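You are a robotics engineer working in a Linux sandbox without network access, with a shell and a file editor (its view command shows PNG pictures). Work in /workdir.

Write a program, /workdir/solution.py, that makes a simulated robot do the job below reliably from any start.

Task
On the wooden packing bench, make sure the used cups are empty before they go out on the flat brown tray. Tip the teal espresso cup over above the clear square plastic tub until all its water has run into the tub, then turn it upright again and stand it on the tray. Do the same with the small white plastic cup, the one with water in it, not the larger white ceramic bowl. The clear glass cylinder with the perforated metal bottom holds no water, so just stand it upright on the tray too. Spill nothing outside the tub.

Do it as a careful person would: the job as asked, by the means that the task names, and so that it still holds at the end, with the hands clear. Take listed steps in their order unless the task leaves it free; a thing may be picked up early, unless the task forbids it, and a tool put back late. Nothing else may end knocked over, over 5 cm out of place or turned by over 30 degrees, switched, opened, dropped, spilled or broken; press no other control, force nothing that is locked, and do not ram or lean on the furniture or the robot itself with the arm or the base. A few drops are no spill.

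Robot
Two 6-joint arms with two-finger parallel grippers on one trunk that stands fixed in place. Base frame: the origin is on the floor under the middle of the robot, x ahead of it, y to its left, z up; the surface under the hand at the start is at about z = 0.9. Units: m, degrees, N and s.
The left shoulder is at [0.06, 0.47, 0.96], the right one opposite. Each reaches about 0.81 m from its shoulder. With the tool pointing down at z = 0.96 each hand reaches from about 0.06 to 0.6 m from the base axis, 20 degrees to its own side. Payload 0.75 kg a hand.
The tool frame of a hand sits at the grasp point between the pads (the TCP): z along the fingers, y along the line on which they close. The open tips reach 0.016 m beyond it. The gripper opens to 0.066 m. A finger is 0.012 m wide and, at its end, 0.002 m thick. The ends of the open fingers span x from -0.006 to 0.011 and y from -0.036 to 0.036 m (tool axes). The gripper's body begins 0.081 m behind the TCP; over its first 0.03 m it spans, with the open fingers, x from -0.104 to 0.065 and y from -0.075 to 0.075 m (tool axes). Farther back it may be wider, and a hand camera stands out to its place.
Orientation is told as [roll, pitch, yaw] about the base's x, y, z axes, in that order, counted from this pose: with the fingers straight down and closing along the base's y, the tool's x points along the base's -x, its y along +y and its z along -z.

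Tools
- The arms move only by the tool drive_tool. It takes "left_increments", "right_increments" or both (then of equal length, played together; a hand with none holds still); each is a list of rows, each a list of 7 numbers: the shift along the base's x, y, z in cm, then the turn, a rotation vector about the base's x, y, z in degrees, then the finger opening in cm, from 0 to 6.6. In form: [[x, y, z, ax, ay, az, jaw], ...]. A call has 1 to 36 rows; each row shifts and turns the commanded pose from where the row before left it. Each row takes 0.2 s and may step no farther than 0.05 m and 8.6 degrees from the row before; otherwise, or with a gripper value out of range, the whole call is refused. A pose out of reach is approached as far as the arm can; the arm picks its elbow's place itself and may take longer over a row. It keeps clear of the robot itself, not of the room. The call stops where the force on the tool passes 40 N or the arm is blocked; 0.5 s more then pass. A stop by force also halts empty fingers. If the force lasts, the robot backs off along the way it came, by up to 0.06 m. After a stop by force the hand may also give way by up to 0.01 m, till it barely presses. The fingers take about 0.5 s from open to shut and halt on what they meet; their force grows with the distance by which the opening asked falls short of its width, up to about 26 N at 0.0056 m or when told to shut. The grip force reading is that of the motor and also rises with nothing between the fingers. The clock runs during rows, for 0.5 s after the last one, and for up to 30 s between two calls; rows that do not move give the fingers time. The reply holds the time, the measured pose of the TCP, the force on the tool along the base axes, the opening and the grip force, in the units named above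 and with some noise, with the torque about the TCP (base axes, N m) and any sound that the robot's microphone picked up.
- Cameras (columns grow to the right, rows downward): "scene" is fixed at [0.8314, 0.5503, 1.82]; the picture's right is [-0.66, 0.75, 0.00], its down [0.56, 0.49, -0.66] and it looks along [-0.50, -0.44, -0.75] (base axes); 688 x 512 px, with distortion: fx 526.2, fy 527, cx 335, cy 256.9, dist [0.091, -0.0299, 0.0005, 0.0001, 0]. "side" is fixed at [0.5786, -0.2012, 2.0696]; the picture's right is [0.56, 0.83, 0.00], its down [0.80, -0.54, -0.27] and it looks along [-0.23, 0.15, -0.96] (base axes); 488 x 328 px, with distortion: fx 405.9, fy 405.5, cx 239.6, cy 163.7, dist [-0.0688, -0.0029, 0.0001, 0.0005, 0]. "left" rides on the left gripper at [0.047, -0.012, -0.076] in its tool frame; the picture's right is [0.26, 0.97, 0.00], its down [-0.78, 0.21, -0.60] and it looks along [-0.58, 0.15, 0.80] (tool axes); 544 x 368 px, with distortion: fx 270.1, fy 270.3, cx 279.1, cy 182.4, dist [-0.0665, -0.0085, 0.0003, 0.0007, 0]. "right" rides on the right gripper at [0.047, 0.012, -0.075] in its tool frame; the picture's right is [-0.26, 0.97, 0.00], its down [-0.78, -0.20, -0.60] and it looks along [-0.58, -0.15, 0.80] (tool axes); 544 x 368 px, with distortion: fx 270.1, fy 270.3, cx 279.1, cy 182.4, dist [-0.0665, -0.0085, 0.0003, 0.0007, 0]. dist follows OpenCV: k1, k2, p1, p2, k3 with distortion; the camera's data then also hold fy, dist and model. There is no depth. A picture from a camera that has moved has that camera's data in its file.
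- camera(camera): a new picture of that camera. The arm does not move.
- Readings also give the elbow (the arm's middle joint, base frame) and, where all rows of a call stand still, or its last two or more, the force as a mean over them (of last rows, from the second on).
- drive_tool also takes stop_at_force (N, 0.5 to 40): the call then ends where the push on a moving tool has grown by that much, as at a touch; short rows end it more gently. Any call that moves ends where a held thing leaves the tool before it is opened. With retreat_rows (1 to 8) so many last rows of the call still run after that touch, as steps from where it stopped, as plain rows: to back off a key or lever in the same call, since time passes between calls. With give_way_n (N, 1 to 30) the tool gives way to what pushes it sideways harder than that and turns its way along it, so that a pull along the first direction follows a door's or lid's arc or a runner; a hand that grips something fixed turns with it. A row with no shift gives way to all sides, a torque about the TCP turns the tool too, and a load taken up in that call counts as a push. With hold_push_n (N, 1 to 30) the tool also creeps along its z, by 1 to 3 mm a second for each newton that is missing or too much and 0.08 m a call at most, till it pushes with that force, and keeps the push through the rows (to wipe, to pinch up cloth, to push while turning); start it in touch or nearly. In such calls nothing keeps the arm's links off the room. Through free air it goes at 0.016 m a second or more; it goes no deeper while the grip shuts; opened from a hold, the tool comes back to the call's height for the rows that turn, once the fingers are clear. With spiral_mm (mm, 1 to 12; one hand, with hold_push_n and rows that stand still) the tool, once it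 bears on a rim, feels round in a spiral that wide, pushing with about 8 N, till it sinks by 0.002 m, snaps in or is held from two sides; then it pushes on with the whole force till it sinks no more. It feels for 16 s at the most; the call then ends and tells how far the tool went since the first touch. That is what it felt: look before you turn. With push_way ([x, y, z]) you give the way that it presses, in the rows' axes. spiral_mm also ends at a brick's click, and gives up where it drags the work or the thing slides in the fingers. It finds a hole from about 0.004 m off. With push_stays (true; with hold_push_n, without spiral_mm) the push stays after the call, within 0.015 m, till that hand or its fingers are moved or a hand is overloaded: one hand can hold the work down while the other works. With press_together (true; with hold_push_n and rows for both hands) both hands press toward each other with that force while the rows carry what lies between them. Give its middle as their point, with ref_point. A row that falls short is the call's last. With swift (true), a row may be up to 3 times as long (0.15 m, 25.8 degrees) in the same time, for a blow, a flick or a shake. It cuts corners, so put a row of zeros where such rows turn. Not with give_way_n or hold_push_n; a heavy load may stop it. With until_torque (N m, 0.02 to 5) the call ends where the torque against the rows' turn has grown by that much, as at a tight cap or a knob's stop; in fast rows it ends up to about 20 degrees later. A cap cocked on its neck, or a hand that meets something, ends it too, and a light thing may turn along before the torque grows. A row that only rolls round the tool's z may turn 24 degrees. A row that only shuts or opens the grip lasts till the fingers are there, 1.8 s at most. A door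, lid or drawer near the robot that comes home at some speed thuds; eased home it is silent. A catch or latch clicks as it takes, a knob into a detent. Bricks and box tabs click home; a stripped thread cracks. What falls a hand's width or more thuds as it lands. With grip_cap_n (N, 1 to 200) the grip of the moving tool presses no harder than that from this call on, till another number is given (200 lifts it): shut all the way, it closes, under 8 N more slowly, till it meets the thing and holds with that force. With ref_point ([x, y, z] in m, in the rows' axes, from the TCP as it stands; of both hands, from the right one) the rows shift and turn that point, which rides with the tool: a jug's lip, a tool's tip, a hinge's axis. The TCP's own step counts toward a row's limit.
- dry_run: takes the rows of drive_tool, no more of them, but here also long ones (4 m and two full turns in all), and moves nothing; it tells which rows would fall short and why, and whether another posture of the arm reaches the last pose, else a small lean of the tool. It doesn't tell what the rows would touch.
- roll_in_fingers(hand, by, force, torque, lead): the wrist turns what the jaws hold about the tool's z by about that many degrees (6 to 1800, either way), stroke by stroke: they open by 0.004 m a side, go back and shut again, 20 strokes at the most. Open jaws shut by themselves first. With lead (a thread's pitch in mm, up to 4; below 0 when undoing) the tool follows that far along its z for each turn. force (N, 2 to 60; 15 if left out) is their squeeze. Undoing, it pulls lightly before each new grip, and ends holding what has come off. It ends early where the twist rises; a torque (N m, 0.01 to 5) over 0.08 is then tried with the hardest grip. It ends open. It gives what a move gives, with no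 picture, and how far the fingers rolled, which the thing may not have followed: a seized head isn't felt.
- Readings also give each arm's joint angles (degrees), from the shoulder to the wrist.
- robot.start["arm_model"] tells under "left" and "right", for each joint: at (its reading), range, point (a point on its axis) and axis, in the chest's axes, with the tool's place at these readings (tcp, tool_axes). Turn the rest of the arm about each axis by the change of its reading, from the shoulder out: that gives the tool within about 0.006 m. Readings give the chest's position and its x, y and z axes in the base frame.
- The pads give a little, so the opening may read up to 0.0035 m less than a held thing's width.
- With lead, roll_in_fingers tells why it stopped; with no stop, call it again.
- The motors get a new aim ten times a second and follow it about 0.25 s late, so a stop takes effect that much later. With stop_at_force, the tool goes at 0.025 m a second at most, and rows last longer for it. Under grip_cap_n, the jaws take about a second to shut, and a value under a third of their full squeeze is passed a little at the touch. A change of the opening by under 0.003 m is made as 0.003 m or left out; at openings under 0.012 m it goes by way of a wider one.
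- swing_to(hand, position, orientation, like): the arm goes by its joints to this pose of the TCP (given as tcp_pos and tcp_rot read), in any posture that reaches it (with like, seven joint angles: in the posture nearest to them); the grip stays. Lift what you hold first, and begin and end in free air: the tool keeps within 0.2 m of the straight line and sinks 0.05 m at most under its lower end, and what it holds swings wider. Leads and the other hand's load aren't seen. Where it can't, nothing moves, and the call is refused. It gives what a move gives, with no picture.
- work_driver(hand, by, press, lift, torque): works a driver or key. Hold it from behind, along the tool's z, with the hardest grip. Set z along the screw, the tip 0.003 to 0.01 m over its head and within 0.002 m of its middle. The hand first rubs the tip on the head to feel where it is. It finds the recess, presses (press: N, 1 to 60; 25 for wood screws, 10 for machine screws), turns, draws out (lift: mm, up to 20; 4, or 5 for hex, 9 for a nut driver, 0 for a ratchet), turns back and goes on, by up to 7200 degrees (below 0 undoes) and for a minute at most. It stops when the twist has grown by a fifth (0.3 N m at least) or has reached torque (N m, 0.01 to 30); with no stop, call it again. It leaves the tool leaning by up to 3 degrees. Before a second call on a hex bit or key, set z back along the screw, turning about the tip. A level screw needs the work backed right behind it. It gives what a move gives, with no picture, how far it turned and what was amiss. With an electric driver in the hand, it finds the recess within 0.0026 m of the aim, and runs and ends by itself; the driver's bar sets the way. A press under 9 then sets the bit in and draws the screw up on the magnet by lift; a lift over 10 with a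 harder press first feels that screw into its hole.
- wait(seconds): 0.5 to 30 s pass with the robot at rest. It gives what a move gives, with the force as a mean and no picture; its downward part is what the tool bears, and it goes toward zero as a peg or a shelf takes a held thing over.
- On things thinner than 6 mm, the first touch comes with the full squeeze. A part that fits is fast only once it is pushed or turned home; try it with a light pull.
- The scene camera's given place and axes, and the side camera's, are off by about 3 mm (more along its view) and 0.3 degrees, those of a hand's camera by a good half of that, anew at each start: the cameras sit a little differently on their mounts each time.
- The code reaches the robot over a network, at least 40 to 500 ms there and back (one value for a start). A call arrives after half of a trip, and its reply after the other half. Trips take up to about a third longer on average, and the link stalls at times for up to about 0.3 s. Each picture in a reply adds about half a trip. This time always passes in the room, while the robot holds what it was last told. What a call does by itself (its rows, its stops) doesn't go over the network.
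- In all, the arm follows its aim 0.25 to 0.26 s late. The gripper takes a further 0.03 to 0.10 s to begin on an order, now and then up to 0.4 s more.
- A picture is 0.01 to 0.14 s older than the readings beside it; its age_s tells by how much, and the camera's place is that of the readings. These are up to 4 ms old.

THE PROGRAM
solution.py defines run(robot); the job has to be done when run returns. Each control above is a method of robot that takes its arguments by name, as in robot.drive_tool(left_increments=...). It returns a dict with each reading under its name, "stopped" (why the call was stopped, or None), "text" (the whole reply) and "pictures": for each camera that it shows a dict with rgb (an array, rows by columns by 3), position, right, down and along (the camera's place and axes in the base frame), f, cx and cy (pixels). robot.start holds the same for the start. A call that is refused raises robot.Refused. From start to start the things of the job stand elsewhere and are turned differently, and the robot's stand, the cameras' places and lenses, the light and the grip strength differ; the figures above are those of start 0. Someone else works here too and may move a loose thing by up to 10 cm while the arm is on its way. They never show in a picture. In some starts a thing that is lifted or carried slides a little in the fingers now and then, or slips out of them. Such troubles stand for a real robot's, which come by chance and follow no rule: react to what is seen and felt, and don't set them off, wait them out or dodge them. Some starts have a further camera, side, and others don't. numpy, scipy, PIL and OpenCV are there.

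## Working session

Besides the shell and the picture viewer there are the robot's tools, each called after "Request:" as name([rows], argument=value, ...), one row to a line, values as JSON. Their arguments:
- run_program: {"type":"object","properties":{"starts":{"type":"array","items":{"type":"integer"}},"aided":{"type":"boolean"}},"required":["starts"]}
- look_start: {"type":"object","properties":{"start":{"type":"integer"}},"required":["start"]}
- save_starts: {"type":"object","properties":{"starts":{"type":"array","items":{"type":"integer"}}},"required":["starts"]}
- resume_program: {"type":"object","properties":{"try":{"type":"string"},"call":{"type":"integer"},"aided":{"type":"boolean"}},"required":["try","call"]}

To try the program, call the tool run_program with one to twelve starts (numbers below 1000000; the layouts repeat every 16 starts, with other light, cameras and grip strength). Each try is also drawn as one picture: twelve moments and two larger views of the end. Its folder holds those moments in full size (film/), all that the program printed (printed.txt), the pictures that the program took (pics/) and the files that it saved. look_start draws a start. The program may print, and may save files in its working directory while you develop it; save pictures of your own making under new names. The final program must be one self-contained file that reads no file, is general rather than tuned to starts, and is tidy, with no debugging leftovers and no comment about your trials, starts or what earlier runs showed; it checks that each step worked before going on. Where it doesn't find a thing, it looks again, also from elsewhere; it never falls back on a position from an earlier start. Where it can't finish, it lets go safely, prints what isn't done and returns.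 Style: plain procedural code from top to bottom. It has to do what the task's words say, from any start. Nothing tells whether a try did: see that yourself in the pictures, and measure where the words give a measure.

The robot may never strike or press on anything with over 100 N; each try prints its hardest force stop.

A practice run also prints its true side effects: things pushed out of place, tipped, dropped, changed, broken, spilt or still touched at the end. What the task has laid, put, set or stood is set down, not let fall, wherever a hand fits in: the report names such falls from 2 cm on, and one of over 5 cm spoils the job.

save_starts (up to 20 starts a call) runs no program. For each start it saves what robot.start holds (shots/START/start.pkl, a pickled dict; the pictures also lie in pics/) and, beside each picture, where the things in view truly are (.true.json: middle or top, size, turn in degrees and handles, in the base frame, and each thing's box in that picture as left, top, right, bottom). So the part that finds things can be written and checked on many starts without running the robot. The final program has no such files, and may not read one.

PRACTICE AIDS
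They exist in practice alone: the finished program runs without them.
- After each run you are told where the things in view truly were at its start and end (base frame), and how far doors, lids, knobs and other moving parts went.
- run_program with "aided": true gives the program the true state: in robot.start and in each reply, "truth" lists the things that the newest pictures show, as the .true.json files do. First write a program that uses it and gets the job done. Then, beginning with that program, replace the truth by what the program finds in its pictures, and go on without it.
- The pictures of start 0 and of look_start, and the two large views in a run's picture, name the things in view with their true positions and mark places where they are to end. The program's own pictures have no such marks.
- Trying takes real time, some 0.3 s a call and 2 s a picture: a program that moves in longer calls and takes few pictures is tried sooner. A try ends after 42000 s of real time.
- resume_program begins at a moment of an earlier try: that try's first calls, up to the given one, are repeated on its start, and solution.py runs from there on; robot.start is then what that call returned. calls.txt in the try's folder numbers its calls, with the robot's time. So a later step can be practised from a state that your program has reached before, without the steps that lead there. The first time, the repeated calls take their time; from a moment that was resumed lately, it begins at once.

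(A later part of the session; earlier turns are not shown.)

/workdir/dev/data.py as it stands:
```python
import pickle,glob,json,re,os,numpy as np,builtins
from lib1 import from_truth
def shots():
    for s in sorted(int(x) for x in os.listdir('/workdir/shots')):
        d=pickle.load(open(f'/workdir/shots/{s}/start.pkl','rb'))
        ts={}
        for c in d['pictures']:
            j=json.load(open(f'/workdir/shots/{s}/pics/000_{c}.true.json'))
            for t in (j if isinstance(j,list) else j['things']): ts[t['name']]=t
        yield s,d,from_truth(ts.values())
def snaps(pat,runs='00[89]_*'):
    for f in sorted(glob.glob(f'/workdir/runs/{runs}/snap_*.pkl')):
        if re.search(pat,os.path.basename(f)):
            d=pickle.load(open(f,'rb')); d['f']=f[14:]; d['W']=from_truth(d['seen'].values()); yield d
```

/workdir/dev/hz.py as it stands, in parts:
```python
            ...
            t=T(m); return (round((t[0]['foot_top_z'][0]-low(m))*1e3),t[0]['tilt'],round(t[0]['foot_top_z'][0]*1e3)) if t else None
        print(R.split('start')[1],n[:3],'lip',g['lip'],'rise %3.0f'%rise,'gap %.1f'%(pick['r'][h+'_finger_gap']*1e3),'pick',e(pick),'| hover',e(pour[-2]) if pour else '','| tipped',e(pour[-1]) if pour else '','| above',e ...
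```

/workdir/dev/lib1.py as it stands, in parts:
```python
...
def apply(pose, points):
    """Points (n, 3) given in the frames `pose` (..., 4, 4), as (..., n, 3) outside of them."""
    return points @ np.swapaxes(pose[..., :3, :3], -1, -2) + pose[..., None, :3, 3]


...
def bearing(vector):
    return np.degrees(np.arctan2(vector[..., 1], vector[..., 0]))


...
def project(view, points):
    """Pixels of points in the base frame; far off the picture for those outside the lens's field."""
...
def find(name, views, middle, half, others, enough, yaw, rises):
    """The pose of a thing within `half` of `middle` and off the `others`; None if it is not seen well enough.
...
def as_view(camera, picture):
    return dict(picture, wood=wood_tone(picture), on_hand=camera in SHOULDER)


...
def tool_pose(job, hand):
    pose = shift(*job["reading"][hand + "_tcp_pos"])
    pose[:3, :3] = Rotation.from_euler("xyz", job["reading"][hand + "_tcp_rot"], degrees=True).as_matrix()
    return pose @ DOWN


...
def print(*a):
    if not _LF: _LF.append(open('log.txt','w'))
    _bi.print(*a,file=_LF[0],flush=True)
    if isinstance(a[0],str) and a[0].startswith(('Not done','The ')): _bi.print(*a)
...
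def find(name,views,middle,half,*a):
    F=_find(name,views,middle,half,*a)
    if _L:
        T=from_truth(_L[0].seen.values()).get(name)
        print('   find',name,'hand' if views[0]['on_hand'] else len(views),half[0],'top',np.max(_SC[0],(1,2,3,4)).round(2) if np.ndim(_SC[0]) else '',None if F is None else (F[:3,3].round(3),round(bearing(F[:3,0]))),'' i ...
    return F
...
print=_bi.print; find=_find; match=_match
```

View /workdir/dev/m1.png

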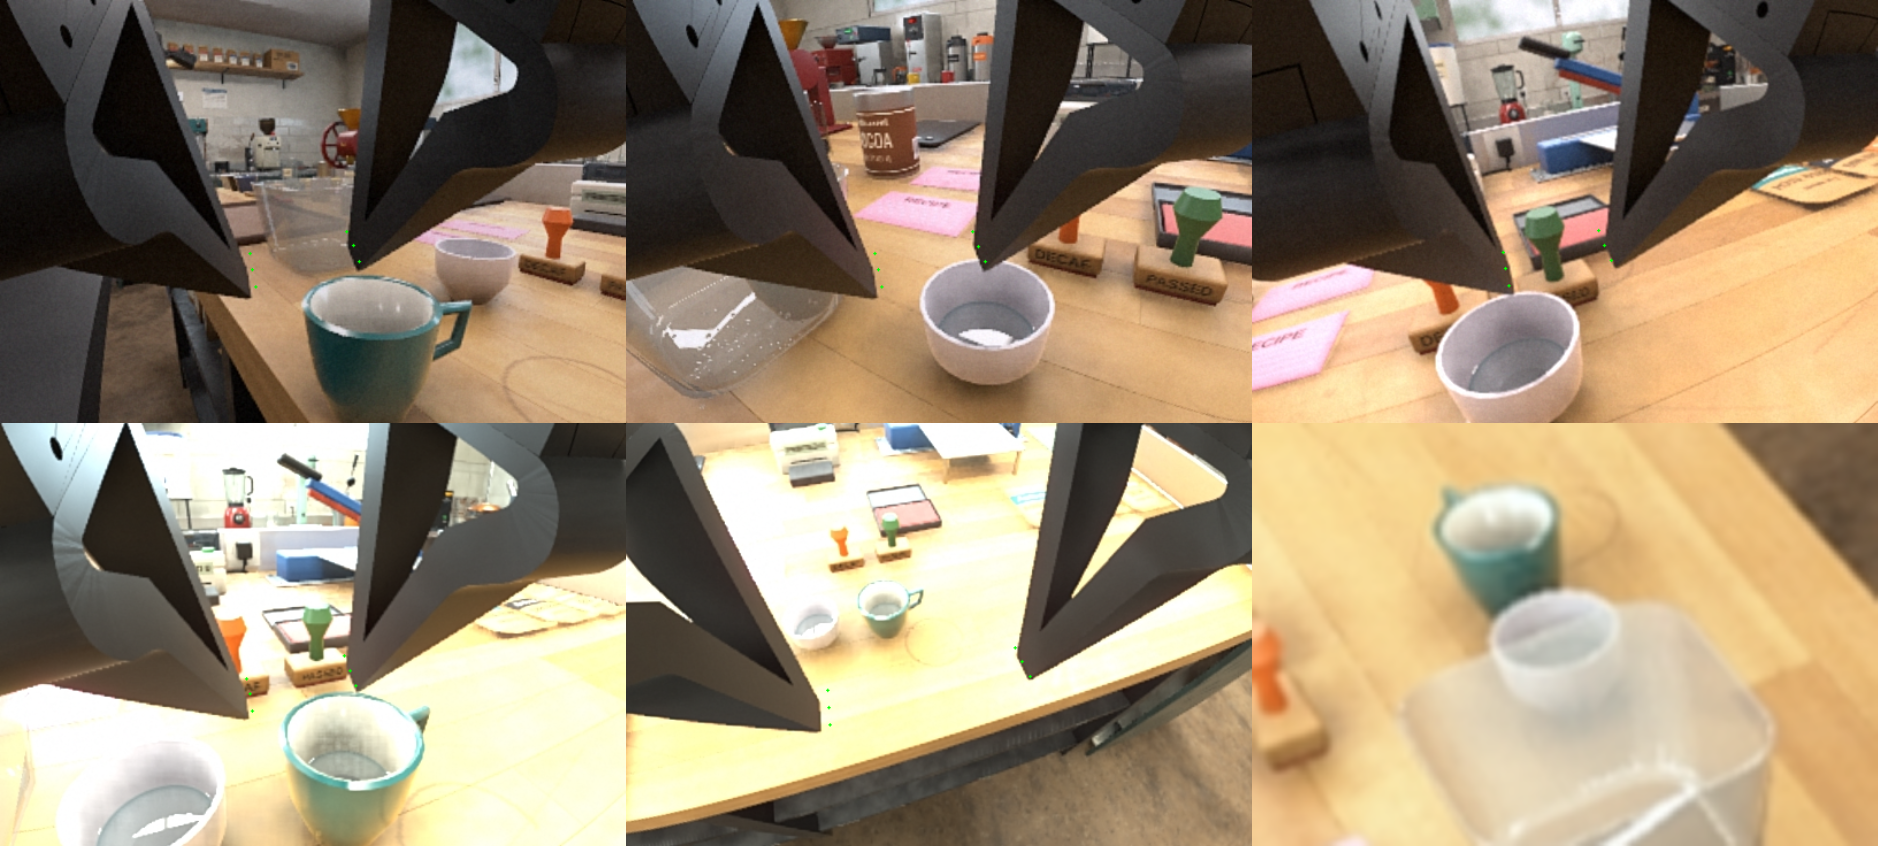

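```bash
cd /workdir/dev; cat > ft.py <<'E'
from data import *
from lib1 import *
from scipy.optimize import least_squares
def tips(d):
    v=d['pic']; h=d['cam']; T=tool_pose({'reading':d['r']},h); g=d['r'][h+'_finger_gap']
    P=apply(T,np.array([[.008,s*g/2,.016] for s in(-1,1)])); out=[]
    gray=v['rgb'].max(-1).astype('f4')
    for p,s in zip(P,(-1,1)):
        u,w=project(v,p); u2,w2=project(v,p+T[:3,:3]@[.004,-s*.002,.004]); e=np.array([u2-u,w2-w]); e/=np.linalg.norm(e)
        W=cv2.resize(cv2.getRectSubPix(gray,(40,40),(float(u),float(w))),None,fx=4,fy=4,interpolation=cv2.INTER_CUBIC)
        lo,hi=np.percentile(W,[8,70]); m=W<lo+.3*(hi-lo); m=ndimage.binary_opening(m,iterations=2)
        L,n=ndimage.label(m); m=L==np.bincount(L[L>0]).argmax()
        yy,xx=np.nonzero(m); q=np.stack([xx,yy],1)/4-19.9; k=np.argsort(q@e)[-6:]; out.append(q[k].mean(0)+[u,w])
    f=lambda c:np.concatenate([np.array(project(v,p-c@np.array([v['right'],v['down'],v['along']])),float)-o for p,o in zip(P,out)])
    r=least_squares(f,[0,0,0.001],diff_step=None,x_scale=1e-3,jac=lambda c:np.stack([(f(c+e*5e-4)-f(c-e*5e-4))/1e-3 for e in np.eye(3)],1))
    return r.x*1e3,abs(r.fun).max()
if __name__=='__main__':
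  rows=[]
  for R in sorted(glob.glob('/workdir/runs/01[456]*'),key=lambda r:int(r.split('start')[1])):
    M=pickle.load(open(R+'/moves.pkl','rb')); out=[]
    for n,p in (('espresso cup','esp'),('white cup','whi')):
        ds=[d for d in snaps(f'right_({p}-)+closein'+r'\.pkl',os.path.basename(R))]
        if not ds: continue
        d=ds[0]; v=as_view('right',d['pic']); T=d['W'][n]
        F=find(n,[v],T[:2,3],(.035,.035),{},0.7,bearing(T[:3,0]),np.arange(-0.024,0.025,0.003))
        c,res=tips(d); dz=(c@np.array([v['right'],v['down'],v['along']]))[2]
        g=[m['r']['right_finger_gap']*1e3 for m in M if m['tag'].startswith(p) and m['tag'].endswith('closein') and m['r']['right_finger_gap']<.012][0]
        rise=np.nan if F is None else (F-T)[2,3]*1e3
        out.append(f"{p} rise {rise:4.0f} cam {c.round(1)} res {res:.1f} dz {dz:4.1f} gap {g:.1f}"); rows.append((p=='esp',rise,dz,g,*c))
    print(os.path.basename(R)[-12:],' | '.join(out))
  A=np.array(rows,float); A=A[~np.isnan(A[:,1])]
  for e in(1,0):
    B=A[A[:,0]==e][:,1:]; print('mean',B.mean(0).round(1),'sd',B.std(0).round(1)); print(np.corrcoef(B.T).round(2)[:3])
E
python3 ft.py
```

```text
016_start6 esp rise   -6 cam [0.1 0.5 5.7] res 0.5 dz -1.7 gap 5.1 | whi rise    6 cam [1.4 0.4 4.8] res 0.4 dz -1.5 gap 3.0
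016_start7 esp rise    6 cam [0.  2.1 1.4] res 0.4 dz  1.9 gap 5.5 | whi rise    0 cam [0.6 1.7 0.7] res 0.4 dz  1.5 gap 5.3
016_start10 esp rise    6 cam [-1.4 -1.1  1. ] res 0.1 dz -1.4 gap 4.0 | whi rise   -3 cam [-1.3 -1.2  1.3] res 0.1 dz -1.8 gap 4.9
016_start12 esp rise   -3 cam [ 1.6  5.7 -7.6] res 6.1 dz  8.2 gap 6.2 | whi rise   -6 cam [0.3 1.2 0.2] res 0.0 dz  1.0 gap 6.6
016_start18 esp rise  -12 cam [0.8 0.1 0.8] res 0.3 dz -0.3 gap 7.2 | whi rise   -3 cam [  3.6   7.9 -37.9] res 1.3 dz 22.8 gap 6.0
016_start23 esp rise    6 cam [-1.4  0.7  3.5] res 0.3 dz  0.1 gap 5.7 | whi rise    0 cam [-1.3  0.7  3.2] res 0.2 dz -0.9 gap 1.6
014_start96 esp rise   -3 cam [1.3 0.8 1. ] res 0.5 dz  0.6 gap 5.0 | whi rise    0 cam [1.5 0.8 0.7] res 0.4 dz  0.6 gap 5.8
014_start97 esp rise    3 cam [-0.2  1.5  4.1] res 0.8 dz -0.1 gap 5.8 | whi rise    0 cam [-0.1  1.6  4.7] res 0.7 dz -0.5 gap 4.1
014_start98 esp rise   -9 cam [ 1.4 -0.1  6.5] res 0.8 dz -2.5 gap 7.0 | whi rise   -6 cam [1.2 0.4 6.5] res 0.4 dz -2.1 gap 4.4
014_start99 esp rise    6 cam [1.9 0.1 6.4] res 0.2 dz -2.1 gap 3.7 | whi rise    3 cam [ 5.6  5.4 -8.5] res 6.2 dz  9.1 gap 3.6
014_start100 esp rise  -12 cam [1.5 0.4 1.5] res 0.1 dz  0.1 gap 7.6 | whi rise  -18 cam [0.9 0.3 1.5] res 0.2 dz -0.2 gap 5.8
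014_start101 esp rise    3 cam [ 0.1  2.3 10. ] res 8.2 dz -2.2 gap 3.6 | whi rise    0 cam [  4.8   6.9 -20. ] res 4.9 dz 14.9 gap 4.7
014_start102 esp rise   -3 cam [-0.9 -0.5  1. ] res 0.3 dz -0.8 gap 5.9 | whi rise    3 cam [0.2 0.3 1. ] res 0.4 dz -0.1 gap 3.0
014_start103 esp rise    9 cam [-1.2  3.4  3.5] res 7.7 dz  2.8 gap 5.7 | whi rise    0 cam [-0.9  1.   2.8] res 0.4 dz -0.1 gap 6.2
014_start104 esp rise    0 cam [1.1 1.7 1.8] res 0.5 dz  1.0 gap 6.2 | whi rise   -3 cam [0.7 2.4 2.9] res 0.2 dz  1.0 gap 6.8
014_start105 esp rise   -6 cam [-0.5 -1.   1.8] res 0.3 dz -1.6 gap 7.0 | whi rise   -6 cam [ 0.5 -0.7  1.9] res 0.1 dz -1.4 gap 7.6
014_start106 esp rise    6 cam [-0.1 -0.9  2.6] res 1.2 dz -1.9 gap 3.6 | whi rise   -3 cam [-0.7 -1.   2.4] res 0.1 dz -2.0 gap 4.7
014_start107 esp rise    0 cam [-0.4  0.5  4.3] res 0.3 dz -1.1 gap 5.6 | whi rise   -6 cam [0.3 1.1 5.5] res 0.0 dz -1.3 gap 10.6
015_start108 esp rise   -3 cam [ 2.1  6.4 -8.4] res 9.1 dz  9.1 gap 5.2 | whi rise   -6 cam [ 0.5  1.5 -0.8] res 0.3 dz  1.8 gap 5.9
015_start109 esp rise    6 cam [ 2.4 -1.2  4.6] res 0.3 dz -2.3 gap 4.9 | whi rise    3 cam [ 2.2 -0.7  3.6] res 0.2 dz -1.9 gap 4.9
015_start110 esp rise   -3 cam [0.1 2.3 2.2] res 0.6 dz  1.4 gap 5.0 | whi rise   -3 cam [-0.1  2.4  0.6] res 0.1 dz  1.9 gap 5.8
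015_start111 esp rise   -6 cam [0.4 2.1 2.3] res 0.6 dz  1.4 gap 6.5 | whi rise   -3 cam [0.2 1.5 1.7] res 0.7 dz  0.7 gap 4.4
016_start112 esp rise    3 cam [-2.1  0.3  0.2] res 0.5 dz  0.3 gap 5.7 | whi rise    0 cam [-0.7 -0.1  1.9] res 0.1 dz -0.9 gap 5.3
016_start113 esp rise    9 cam [-0.8 -0.8  4.7] res 0.0 dz -2.5 gap 4.5
016_start124 esp rise    3 cam [ 2.4  4.6 -5.1] res 3.5 dz  6.1 gap 6.2 | whi rise   -3 cam [0.7 1.4 3.7] res 0.2 dz -0.2 gap 4.2
016_start125 esp rise    6 cam [-1.   0.9  2.5] res 0.4 dz -0.5 gap 4.1 | whi rise    3 cam [  4.6   5.3 -33.1] res 3.4 dz 18.8 gap 5.4
016_start126 esp rise   -3 cam [-1.6  1.9  2.1] res 0.1 dz  1.0 gap 5.3 | whi rise    0 cam [-0.4  1.5  2.2] res 0.0 dz  0.4 gap 5.7
016_start127 esp rise    0 cam [-1.1 -0.8  4.9] res 0.7 dz -2.1 gap 6.3 | whi rise    0 cam [-0.1 -1.2  5.4] res 0.6 dz -3.4 gap 5.3
mean [0.1 0.4 5.5 0.2 1.1 2.1] sd [5.9 3.  1.1 1.3 2.  3.8]
[[ 1.   -0.09 -0.69 -0.3  -0.04  0.17]
 [-0.09  1.    0.22  0.35  0.92 -0.88]
 [-0.69  0.22  1.    0.15  0.09 -0.27]]
mean [-1.9  2.1  5.2  0.9  1.5 -1.5] sd [ 4.5  6.4  1.6  1.8  2.3 10.8]
[[ 1.    0.16 -0.45  0.22  0.16 -0.15]
 [ 0.16  1.    0.01  0.78  0.93 -0.98]
 [-0.45  0.01  1.   -0.05  0.   -0.02]]
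```

```bash
cd /workdir/dev; ls ../runs/013_start23 | grep right | head -30; ls ../runs/013_start0 | grep right | head -30; ls ../runs/012_start*/ | grep right | sed 's/snap_[0-9]*_//' | sort | uniq -c; ls ../runs | sed 's/_start.*//' | uniq -c
```

```text
snap_002_right_espfar.pkl
snap_006_right_espnear.pkl
snap_010_right_espat.pkl
snap_015_right_tubhover.pkl
snap_019_right_tublow.pkl
snap_023_right_espmid.pkl
snap_028_right_espend.pkl
snap_033_right_traabove.pkl
snap_039_right_espleft.pkl
snap_043_right_whifar.pkl
snap_047_right_whinear.pkl
snap_051_right_whiat.pkl
snap_056_right_whifar.pkl
snap_060_right_whinear.pkl
snap_064_right_whiat.pkl
snap_069_right_whifar.pkl
snap_073_right_whinear.pkl
snap_077_right_whiat.pkl
snap_082_right_whifar.pkl
snap_086_right_whinear.pkl
snap_090_right_whiat.pkl
snap_095_right_whifar.pkl
snap_099_right_whinear.pkl
snap_103_right_whiat.pkl
snap_002_right_espfar.pkl
snap_006_right_espnear.pkl
snap_012_right_espfar.pkl
snap_016_right_espnear.pkl
snap_022_right_espfar.pkl
snap_026_right_espnear.pkl
snap_032_right_espfar.pkl
snap_036_right_espnear.pkl
snap_042_right_espfar.pkl
snap_046_right_espnear.pkl
snap_052_right_whifar.pkl
snap_056_right_whinear.pkl
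snap_060_right_whiat.pkl
snap_065_right_tubhover.pkl
snap_069_right_tublow.pkl
snap_073_right_whimid.pkl
snap_078_right_whiend.pkl
snap_083_right_traabove.pkl
snap_089_right_whileft.pkl
      1 003
      1 004
      1 005
      1 006
      1 007
      4 008
     12 009
      1 010
     12 012
      8 013
     12 014
      4 015
     12 016
```

```bash
cd /workdir/dev; python3 - <<'E'
from data import *
from lib1 import *
ims=[]
for d in snaps(r'right_tubhover\.pkl','013_*'):
    T=tool_pose({'reading':d['r']},'right'); u,v=project(d['pic'],T[:3,3])
    im=cv2.getRectSubPix(np.ascontiguousarray(d['pic']['rgb'][...,::-1]),(300,240),(float(u),float(v)-30))[::-1,::-1]
    im=cv2.resize(im,None,fx=1.25,fy=1.25); cv2.putText(im,d['f'][9:12]+' gap %.1f'%(d['r']['right_finger_gap']*1e3),(4,18),0,.6,(0,255,0),2); ims.append(im)
ims=ims[:15]
while len(ims)%5: ims.append(0*ims[0])
cv2.imwrite('m1.png',np.vstack([np.hstack(ims[i:i+5]) for i in range(0,len(ims),5)]))
E
```

```text
(no output)
```

View /workdir/dev/m1.png

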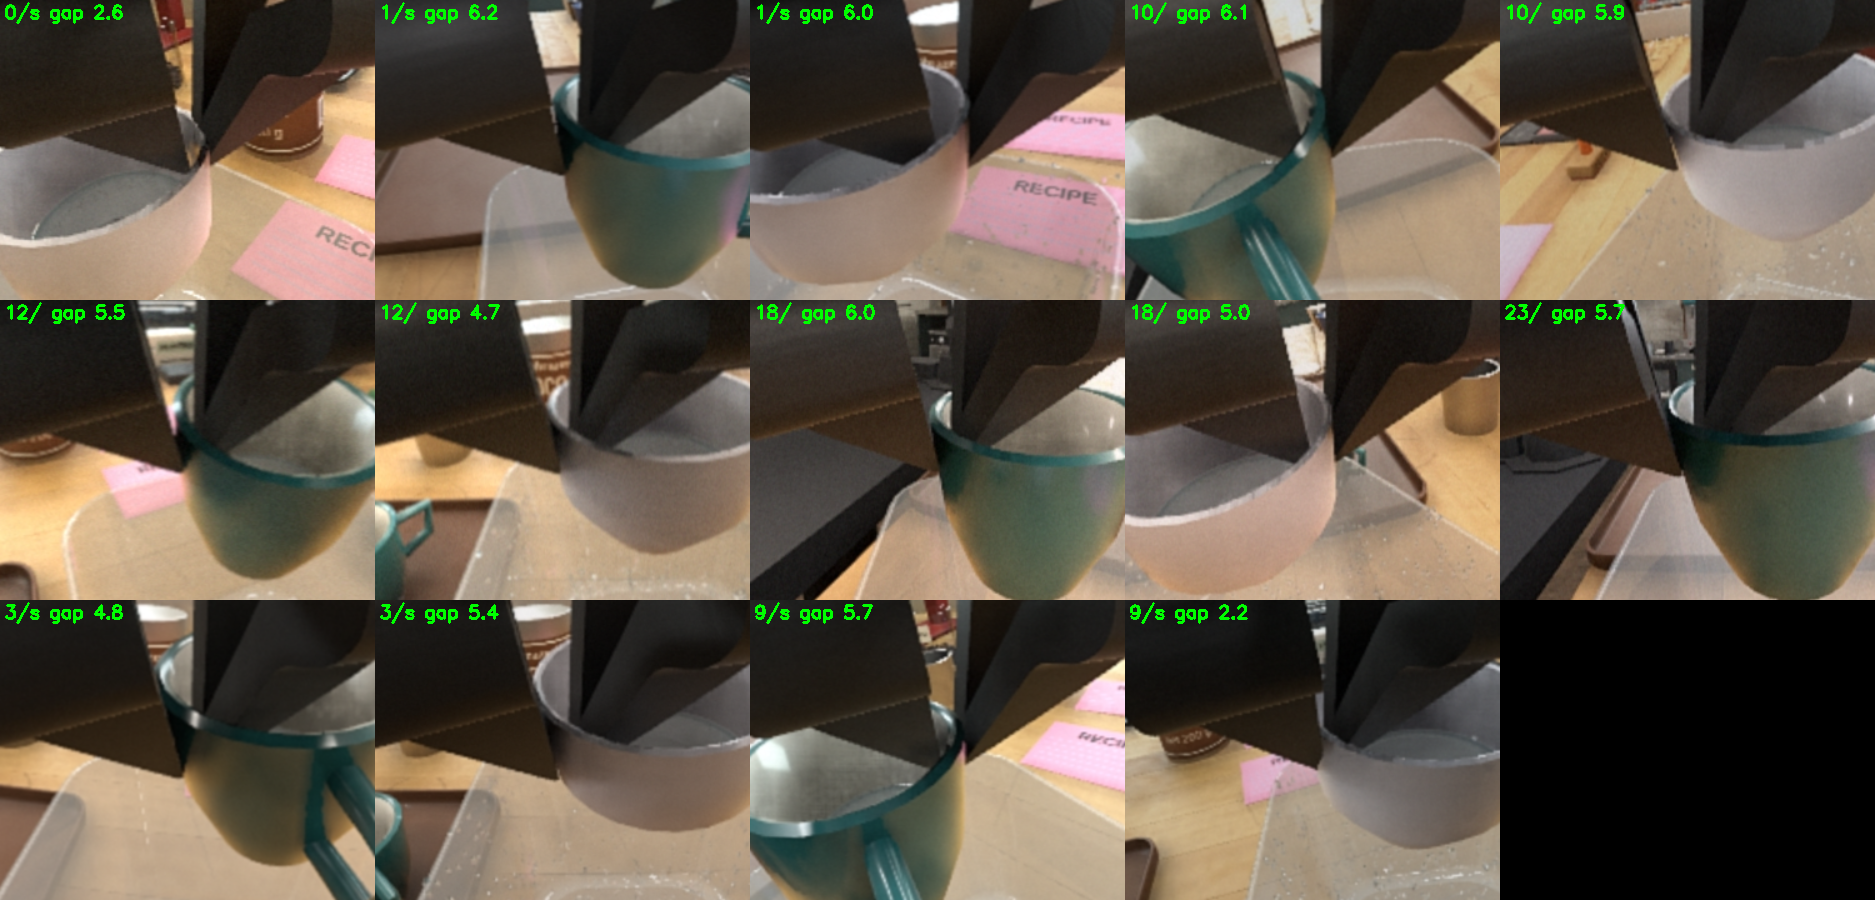

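```bash
cd /workdir/dev; f(){ sed -E 's/F \[[^]]*\]//; s/\[[-0-9., ]{38,}\]//; s/array//g' $1 | cut -c1-190; }; f ../runs/016_start12/log.txt | sed -n '7,22p;/gla-closein/,/gla-stand /p' | head -50; echo; f ../runs/016_start126/log.txt | grep -v 'truth\|find t' | head -30; echo; cat ../runs/01[23]_start12/log.txt ../runs/01[23]_start12/printed.txt | grep -B2 -A2 'left the tool' | cut -c1-200
```

```text
1 esp-closein rows14 t 5.4 right [0.2398, -0.4586, 1.0123] [-8.9, -30.0, 92.1] lag [-1.  1.  4.]  gap 0.0339   
   find espresso cup hand 0.035 top [1.79] (([ 0.281, -0.431,  0.956]), -10) ('err', ([ 2., -1.,  0.]), 0)
   find tub 1 0.13 top [2.49] (([ 0.39 , -0.198,  0.9  ]), 0) ('err', ([0., 2., 0.]), -90)
4 esp-closein rows9 t 10.1 right [0.2515, -0.4273, 0.9568] [-9.3, -30.2, 92.3] lag [-1. -0.  4.]  gap 0.0062   
      truth espresso cup [0.292, -0.428, 0.93] -3.0 3 [0.899, 0.96]
5 esp-pour rows17 t 12.8 right [0.2868, -0.3658, 1.0] [-8.1, -29.6, 66.9] lag [-122. -200.  -90.]  gap 0.0  stopped in row 6 (right hand): the held thing left the tool; the commanded pose is
      truth espresso cup [0.272, -0.415, 0.928] -11.0 0 [0.9, 0.956]
6 esp-letgo-withdraw rows8 t 15.5 right [0.274, -0.3828, 1.0833] [-6.9, -29.1, 66.2] lag [ 2.  1. -5.]  gap 0.0339   
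   find espresso cup 2 0.13 top [1.84 0.44] (([ 0.255, -0.414,  0.956]), -10) ('err', ([-3., -1.,  0.]), 1)
9 esp-closein rows7 t 19.4 right [0.223, -0.4456, 1.0122] [-10.0, -29.6, 99.9] lag [1. 1. 3.]  gap 0.0339   
   find espresso cup hand 0.035 top [2.08] (([ 0.26 , -0.414,  0.956]), -10) ('err', ([ 2., -1.,  0.]), 1)
   find tub 1 0.13 top [2.49] (([ 0.39 , -0.198,  0.9  ]), 0) ('err', ([0., 2., 0.]), -90)
12 esp-closein rows9 t 24.1 right [0.2321, -0.4135, 0.9566] [-9.4, -29.8, 99.5] lag [-0. -0.  4.]  gap 0.0055   
13 esp-pour rows18 t 28.7 right [0.4118, -0.1647, 1.0846] [-10.5, -29.1, -11.2] lag [ 1. -0. -5.]  gap 0.0055   
      truth espresso cup [0.399, -0.202, 1.061] -120.0 3 [1.03, 1.092]
   find tub 1 0.13 top [1.82] (([ 0.39 , -0.198,  0.9  ]), 0) ('err', ([0., 2., 0.]), -90)
32 gla-closein rows7 t 81.6 left [0.3123, 0.3251, 1.0431] [-0.1, -10.8, -22.3] lag [-1.  2.  3.]  gap 0.0421   
   find glass hand 0.035 top [1.28] (([0.324, 0.352, 0.979]), 0) ('err', ([-11.,  -2.,  -6.]), 47)
34 gla-closein rows9 t 85.4 left [0.3122, 0.3198, 0.9726] [-0.1, -10.4, -22.7] lag [-1.  1.  3.]  gap 0.0   
      truth glass [0.413, 0.327, 0.942] -48.0 0 [0.9, 0.985]
35 gla-closein-withdraw rows8 t 88.2 left [0.3051, 0.3231, 1.0551] [0.3, -8.7, -22.6] lag [-1.  1. -9.]  gap 0.0417   
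   find glass 2 0.13 top [1.41 1.43] (([0.405, 0.322, 0.985]), 0) ('err', ([-8., -5.,  0.]), 48)
38 gla-closein rows6 t 91.7 left [0.3717, 0.3044, 1.0418] [-0.2, -10.5, -45.1] lag [-3.  0.  2.]  gap 0.0417   
   find glass hand 0.035 top [1.33] (([0.402, 0.327, 0.979]), 0) ('err', ([-11.,   0.,  -6.]), 48)
40 gla-closein rows9 t 95.7 left [0.3803, 0.3023, 0.9723] [0.1, -10.6, -45.2] lag [0. 1. 2.]  gap 0.0027   
      truth glass [0.407, 0.323, 0.946] -48.0 7 [0.899, 0.993]
41 gla-stand rows9 t 98.4 left [0.3045, 0.1436, 1.0057] [-0.2, -9.5, -48.2] lag [-4.  4. -3.]  gap 0.0027 [53.5, 3.9, 0.0, 96.2, -0.7, 70.5, 5.3]  

   find espresso cup 4 0.21 top [2.06 1.74 0.52 1.87] (([ 0.383, -0.413,  0.956]), -25) ('err', ([ 2., -0.,  0.]), 2)
   find white cup 4 0.21 top [1.42 1.47 0.52 1.52] (([ 0.507, -0.48 ,  0.945]), 0) ('err', ([2., 2., 0.]), 79)
   find glass 4 0.21 top [1.6  1.75 0.95 0.95] (([0.421, 0.312, 0.985]), 0) ('err', ([-1.,  1.,  0.]), -40)
1 esp-closein rows13 t 5.3 right [0.3411, -0.4374, 1.0114] [-9.2, -29.8, 84.9] lag [-1. -1.  3.]  gap 0.034   
   find espresso cup hand 0.035 top [2.21] (([ 0.38 , -0.416,  0.953]), -30) ('err', ([-0., -3., -3.]), -3)
5 esp-closein rows9 t 10.6 right [0.3527, -0.4093, 0.9524] [-9.0, -30.1, 84.5] lag [-1. -1.  2.]  gap 0.0053   
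6 esp-pour rows17 t 15.1 right [0.4531, -0.2459, 1.0853] [-10.4, -29.4, -18.3] lag [-2. -2. -5.]  gap 0.0047   
9 esp-pour rows22 t 21.8 right [0.4708, -0.2912, 1.0633] [79.5, 54.1, -5.1] lag [-2.  0. -5.]  gap 0.0047   
10 esp-stand rows29 t 28.5 right [0.4506, -0.0637, 0.9849] [-9.2, -29.2, 43.4] lag [ 0. -3. -4.]  gap 0.0047   
13 esp-stand-setdown-withdraw rows14 t 33.8 right [0.4301, -0.0726, 1.0153] [-9.8, -27.3, 43.8] lag [  1.  -2. -25.]  gap 0.0336   
   find espresso cup hand 0.035 top [1.76] (([ 0.471, -0.082,  0.959]), -65) ('err', ([-2.,  1., -1.]), -2)
15 whi-closein rows11 t 37.6 right [0.4711, -0.4504, 1.0017] [-0.2, -30.4, 7.9] lag [-3.  3.  3.]  gap 0.0336   
   find white cup hand 0.035 top [1.52] (([ 0.502, -0.48 ,  0.945]), 0) ('err', ([-3.,  2.,  0.]), 79)
19 whi-closein rows9 t 42.8 right [0.4996, -0.4496, 0.9431] [-0.2, -30.3, 7.6] lag [-1. -0.  1.]  gap 0.0057   
20 whi-pour rows11 t 45.9 right [0.4412, -0.2498, 1.0855] [-0.6, -30.1, -23.9] lag [-4. -1. -5.]  gap 0.0042   
23 whi-pour rows21 t 52.4 right [0.4621, -0.2854, 1.0703] [85.7, 58.1, 1.8] lag [-1.  0. -0.]  gap 0.0042   
24 whi-stand rows29 t 59.2 right [0.3422, -0.0618, 0.983] [-0.2, -30.0, 51.6] lag [-1. -1.  2.]  gap 0.004 [56.4, 9.9, 0.0, 97.4, -3.8, 42.9, 6.9]  
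27 whi-stand-setdown-withdraw rows14 t 64.4 right [0.3276, -0.081, 1.0126] [-0.1, -27.8, 51.6] lag [ -1.  -2. -20.]  gap 0.034 [56.5, 5.2, 0.0, 97.2, -3.1, 50.1, 6.2]  
   find white cup hand 0.035 top [1.3] (([ 0.368, -0.07 ,  0.951]), 44) ('err', ([-5., -0.,  2.]), 58)
29 gla-gohome rows11 t 68.2 right [0.2978, -0.4691, 1.1585] [0.1, 0.3, -0.2] lag [-3.  1.  0.]  gap 0.034   
30 gla-closein rows8 t 70.8 left [0.3948, 0.2867, 1.0379] [0.0, -9.5, -22.0] lag [-5.  3. -2.]  gap 0.042   
   find glass hand 0.035 top [1.65] (([0.416, 0.315, 0.979]), 0) ('err', ([-6.,  4., -6.]), -40)
32 gla-closein rows9 t 74.6 left [0.4031, 0.2827, 0.9714] [0.1, -10.5, -22.5] lag [-2.  0.  1.]  gap 0.0025   
33 gla-stand rows9 t 77.4 left [0.3589, 0.0927, 1.0042] [0.2, -9.4, -47.2] lag [-2.  4. -5.]  gap 0.0025   
36 gla-stand-setdown-withdraw rows14 t 82.7 left [0.3571, 0.0947, 1.044] [0.4, -7.8, -47.6] lag [  1.  -0. -22.]  gap 0.0424   
   find glass hand 0.035 top [1.09] (([0.384, 0.119, 0.979]), -25) ('err', ([  1.,  11., -10.]), -51)
38 gohome rows11 t 86.5 left [0.3028, 0.4675, 1.1513] [0.2, 1.7, 0.0] lag [ 2. -2. -7.]  gap 0.0424   
   find espresso cup 2 0.03 top [1.64 1.68] (([ 0.475, -0.082,  0.956]), -60) ('err', ([ 1.,  1., -4.]), 3)
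   find white cup 2 0.03 top [1.12 1.38] (([ 0.374, -0.068,  0.945]), 0) ('err', ([ 1.,  2., -4.]), 14)
   find glass 2 0.03 top [1.1 1.6] (([0.383, 0.108, 0.985]), 0) ('err', ([ 0.,  0., -4.]), -26)
```

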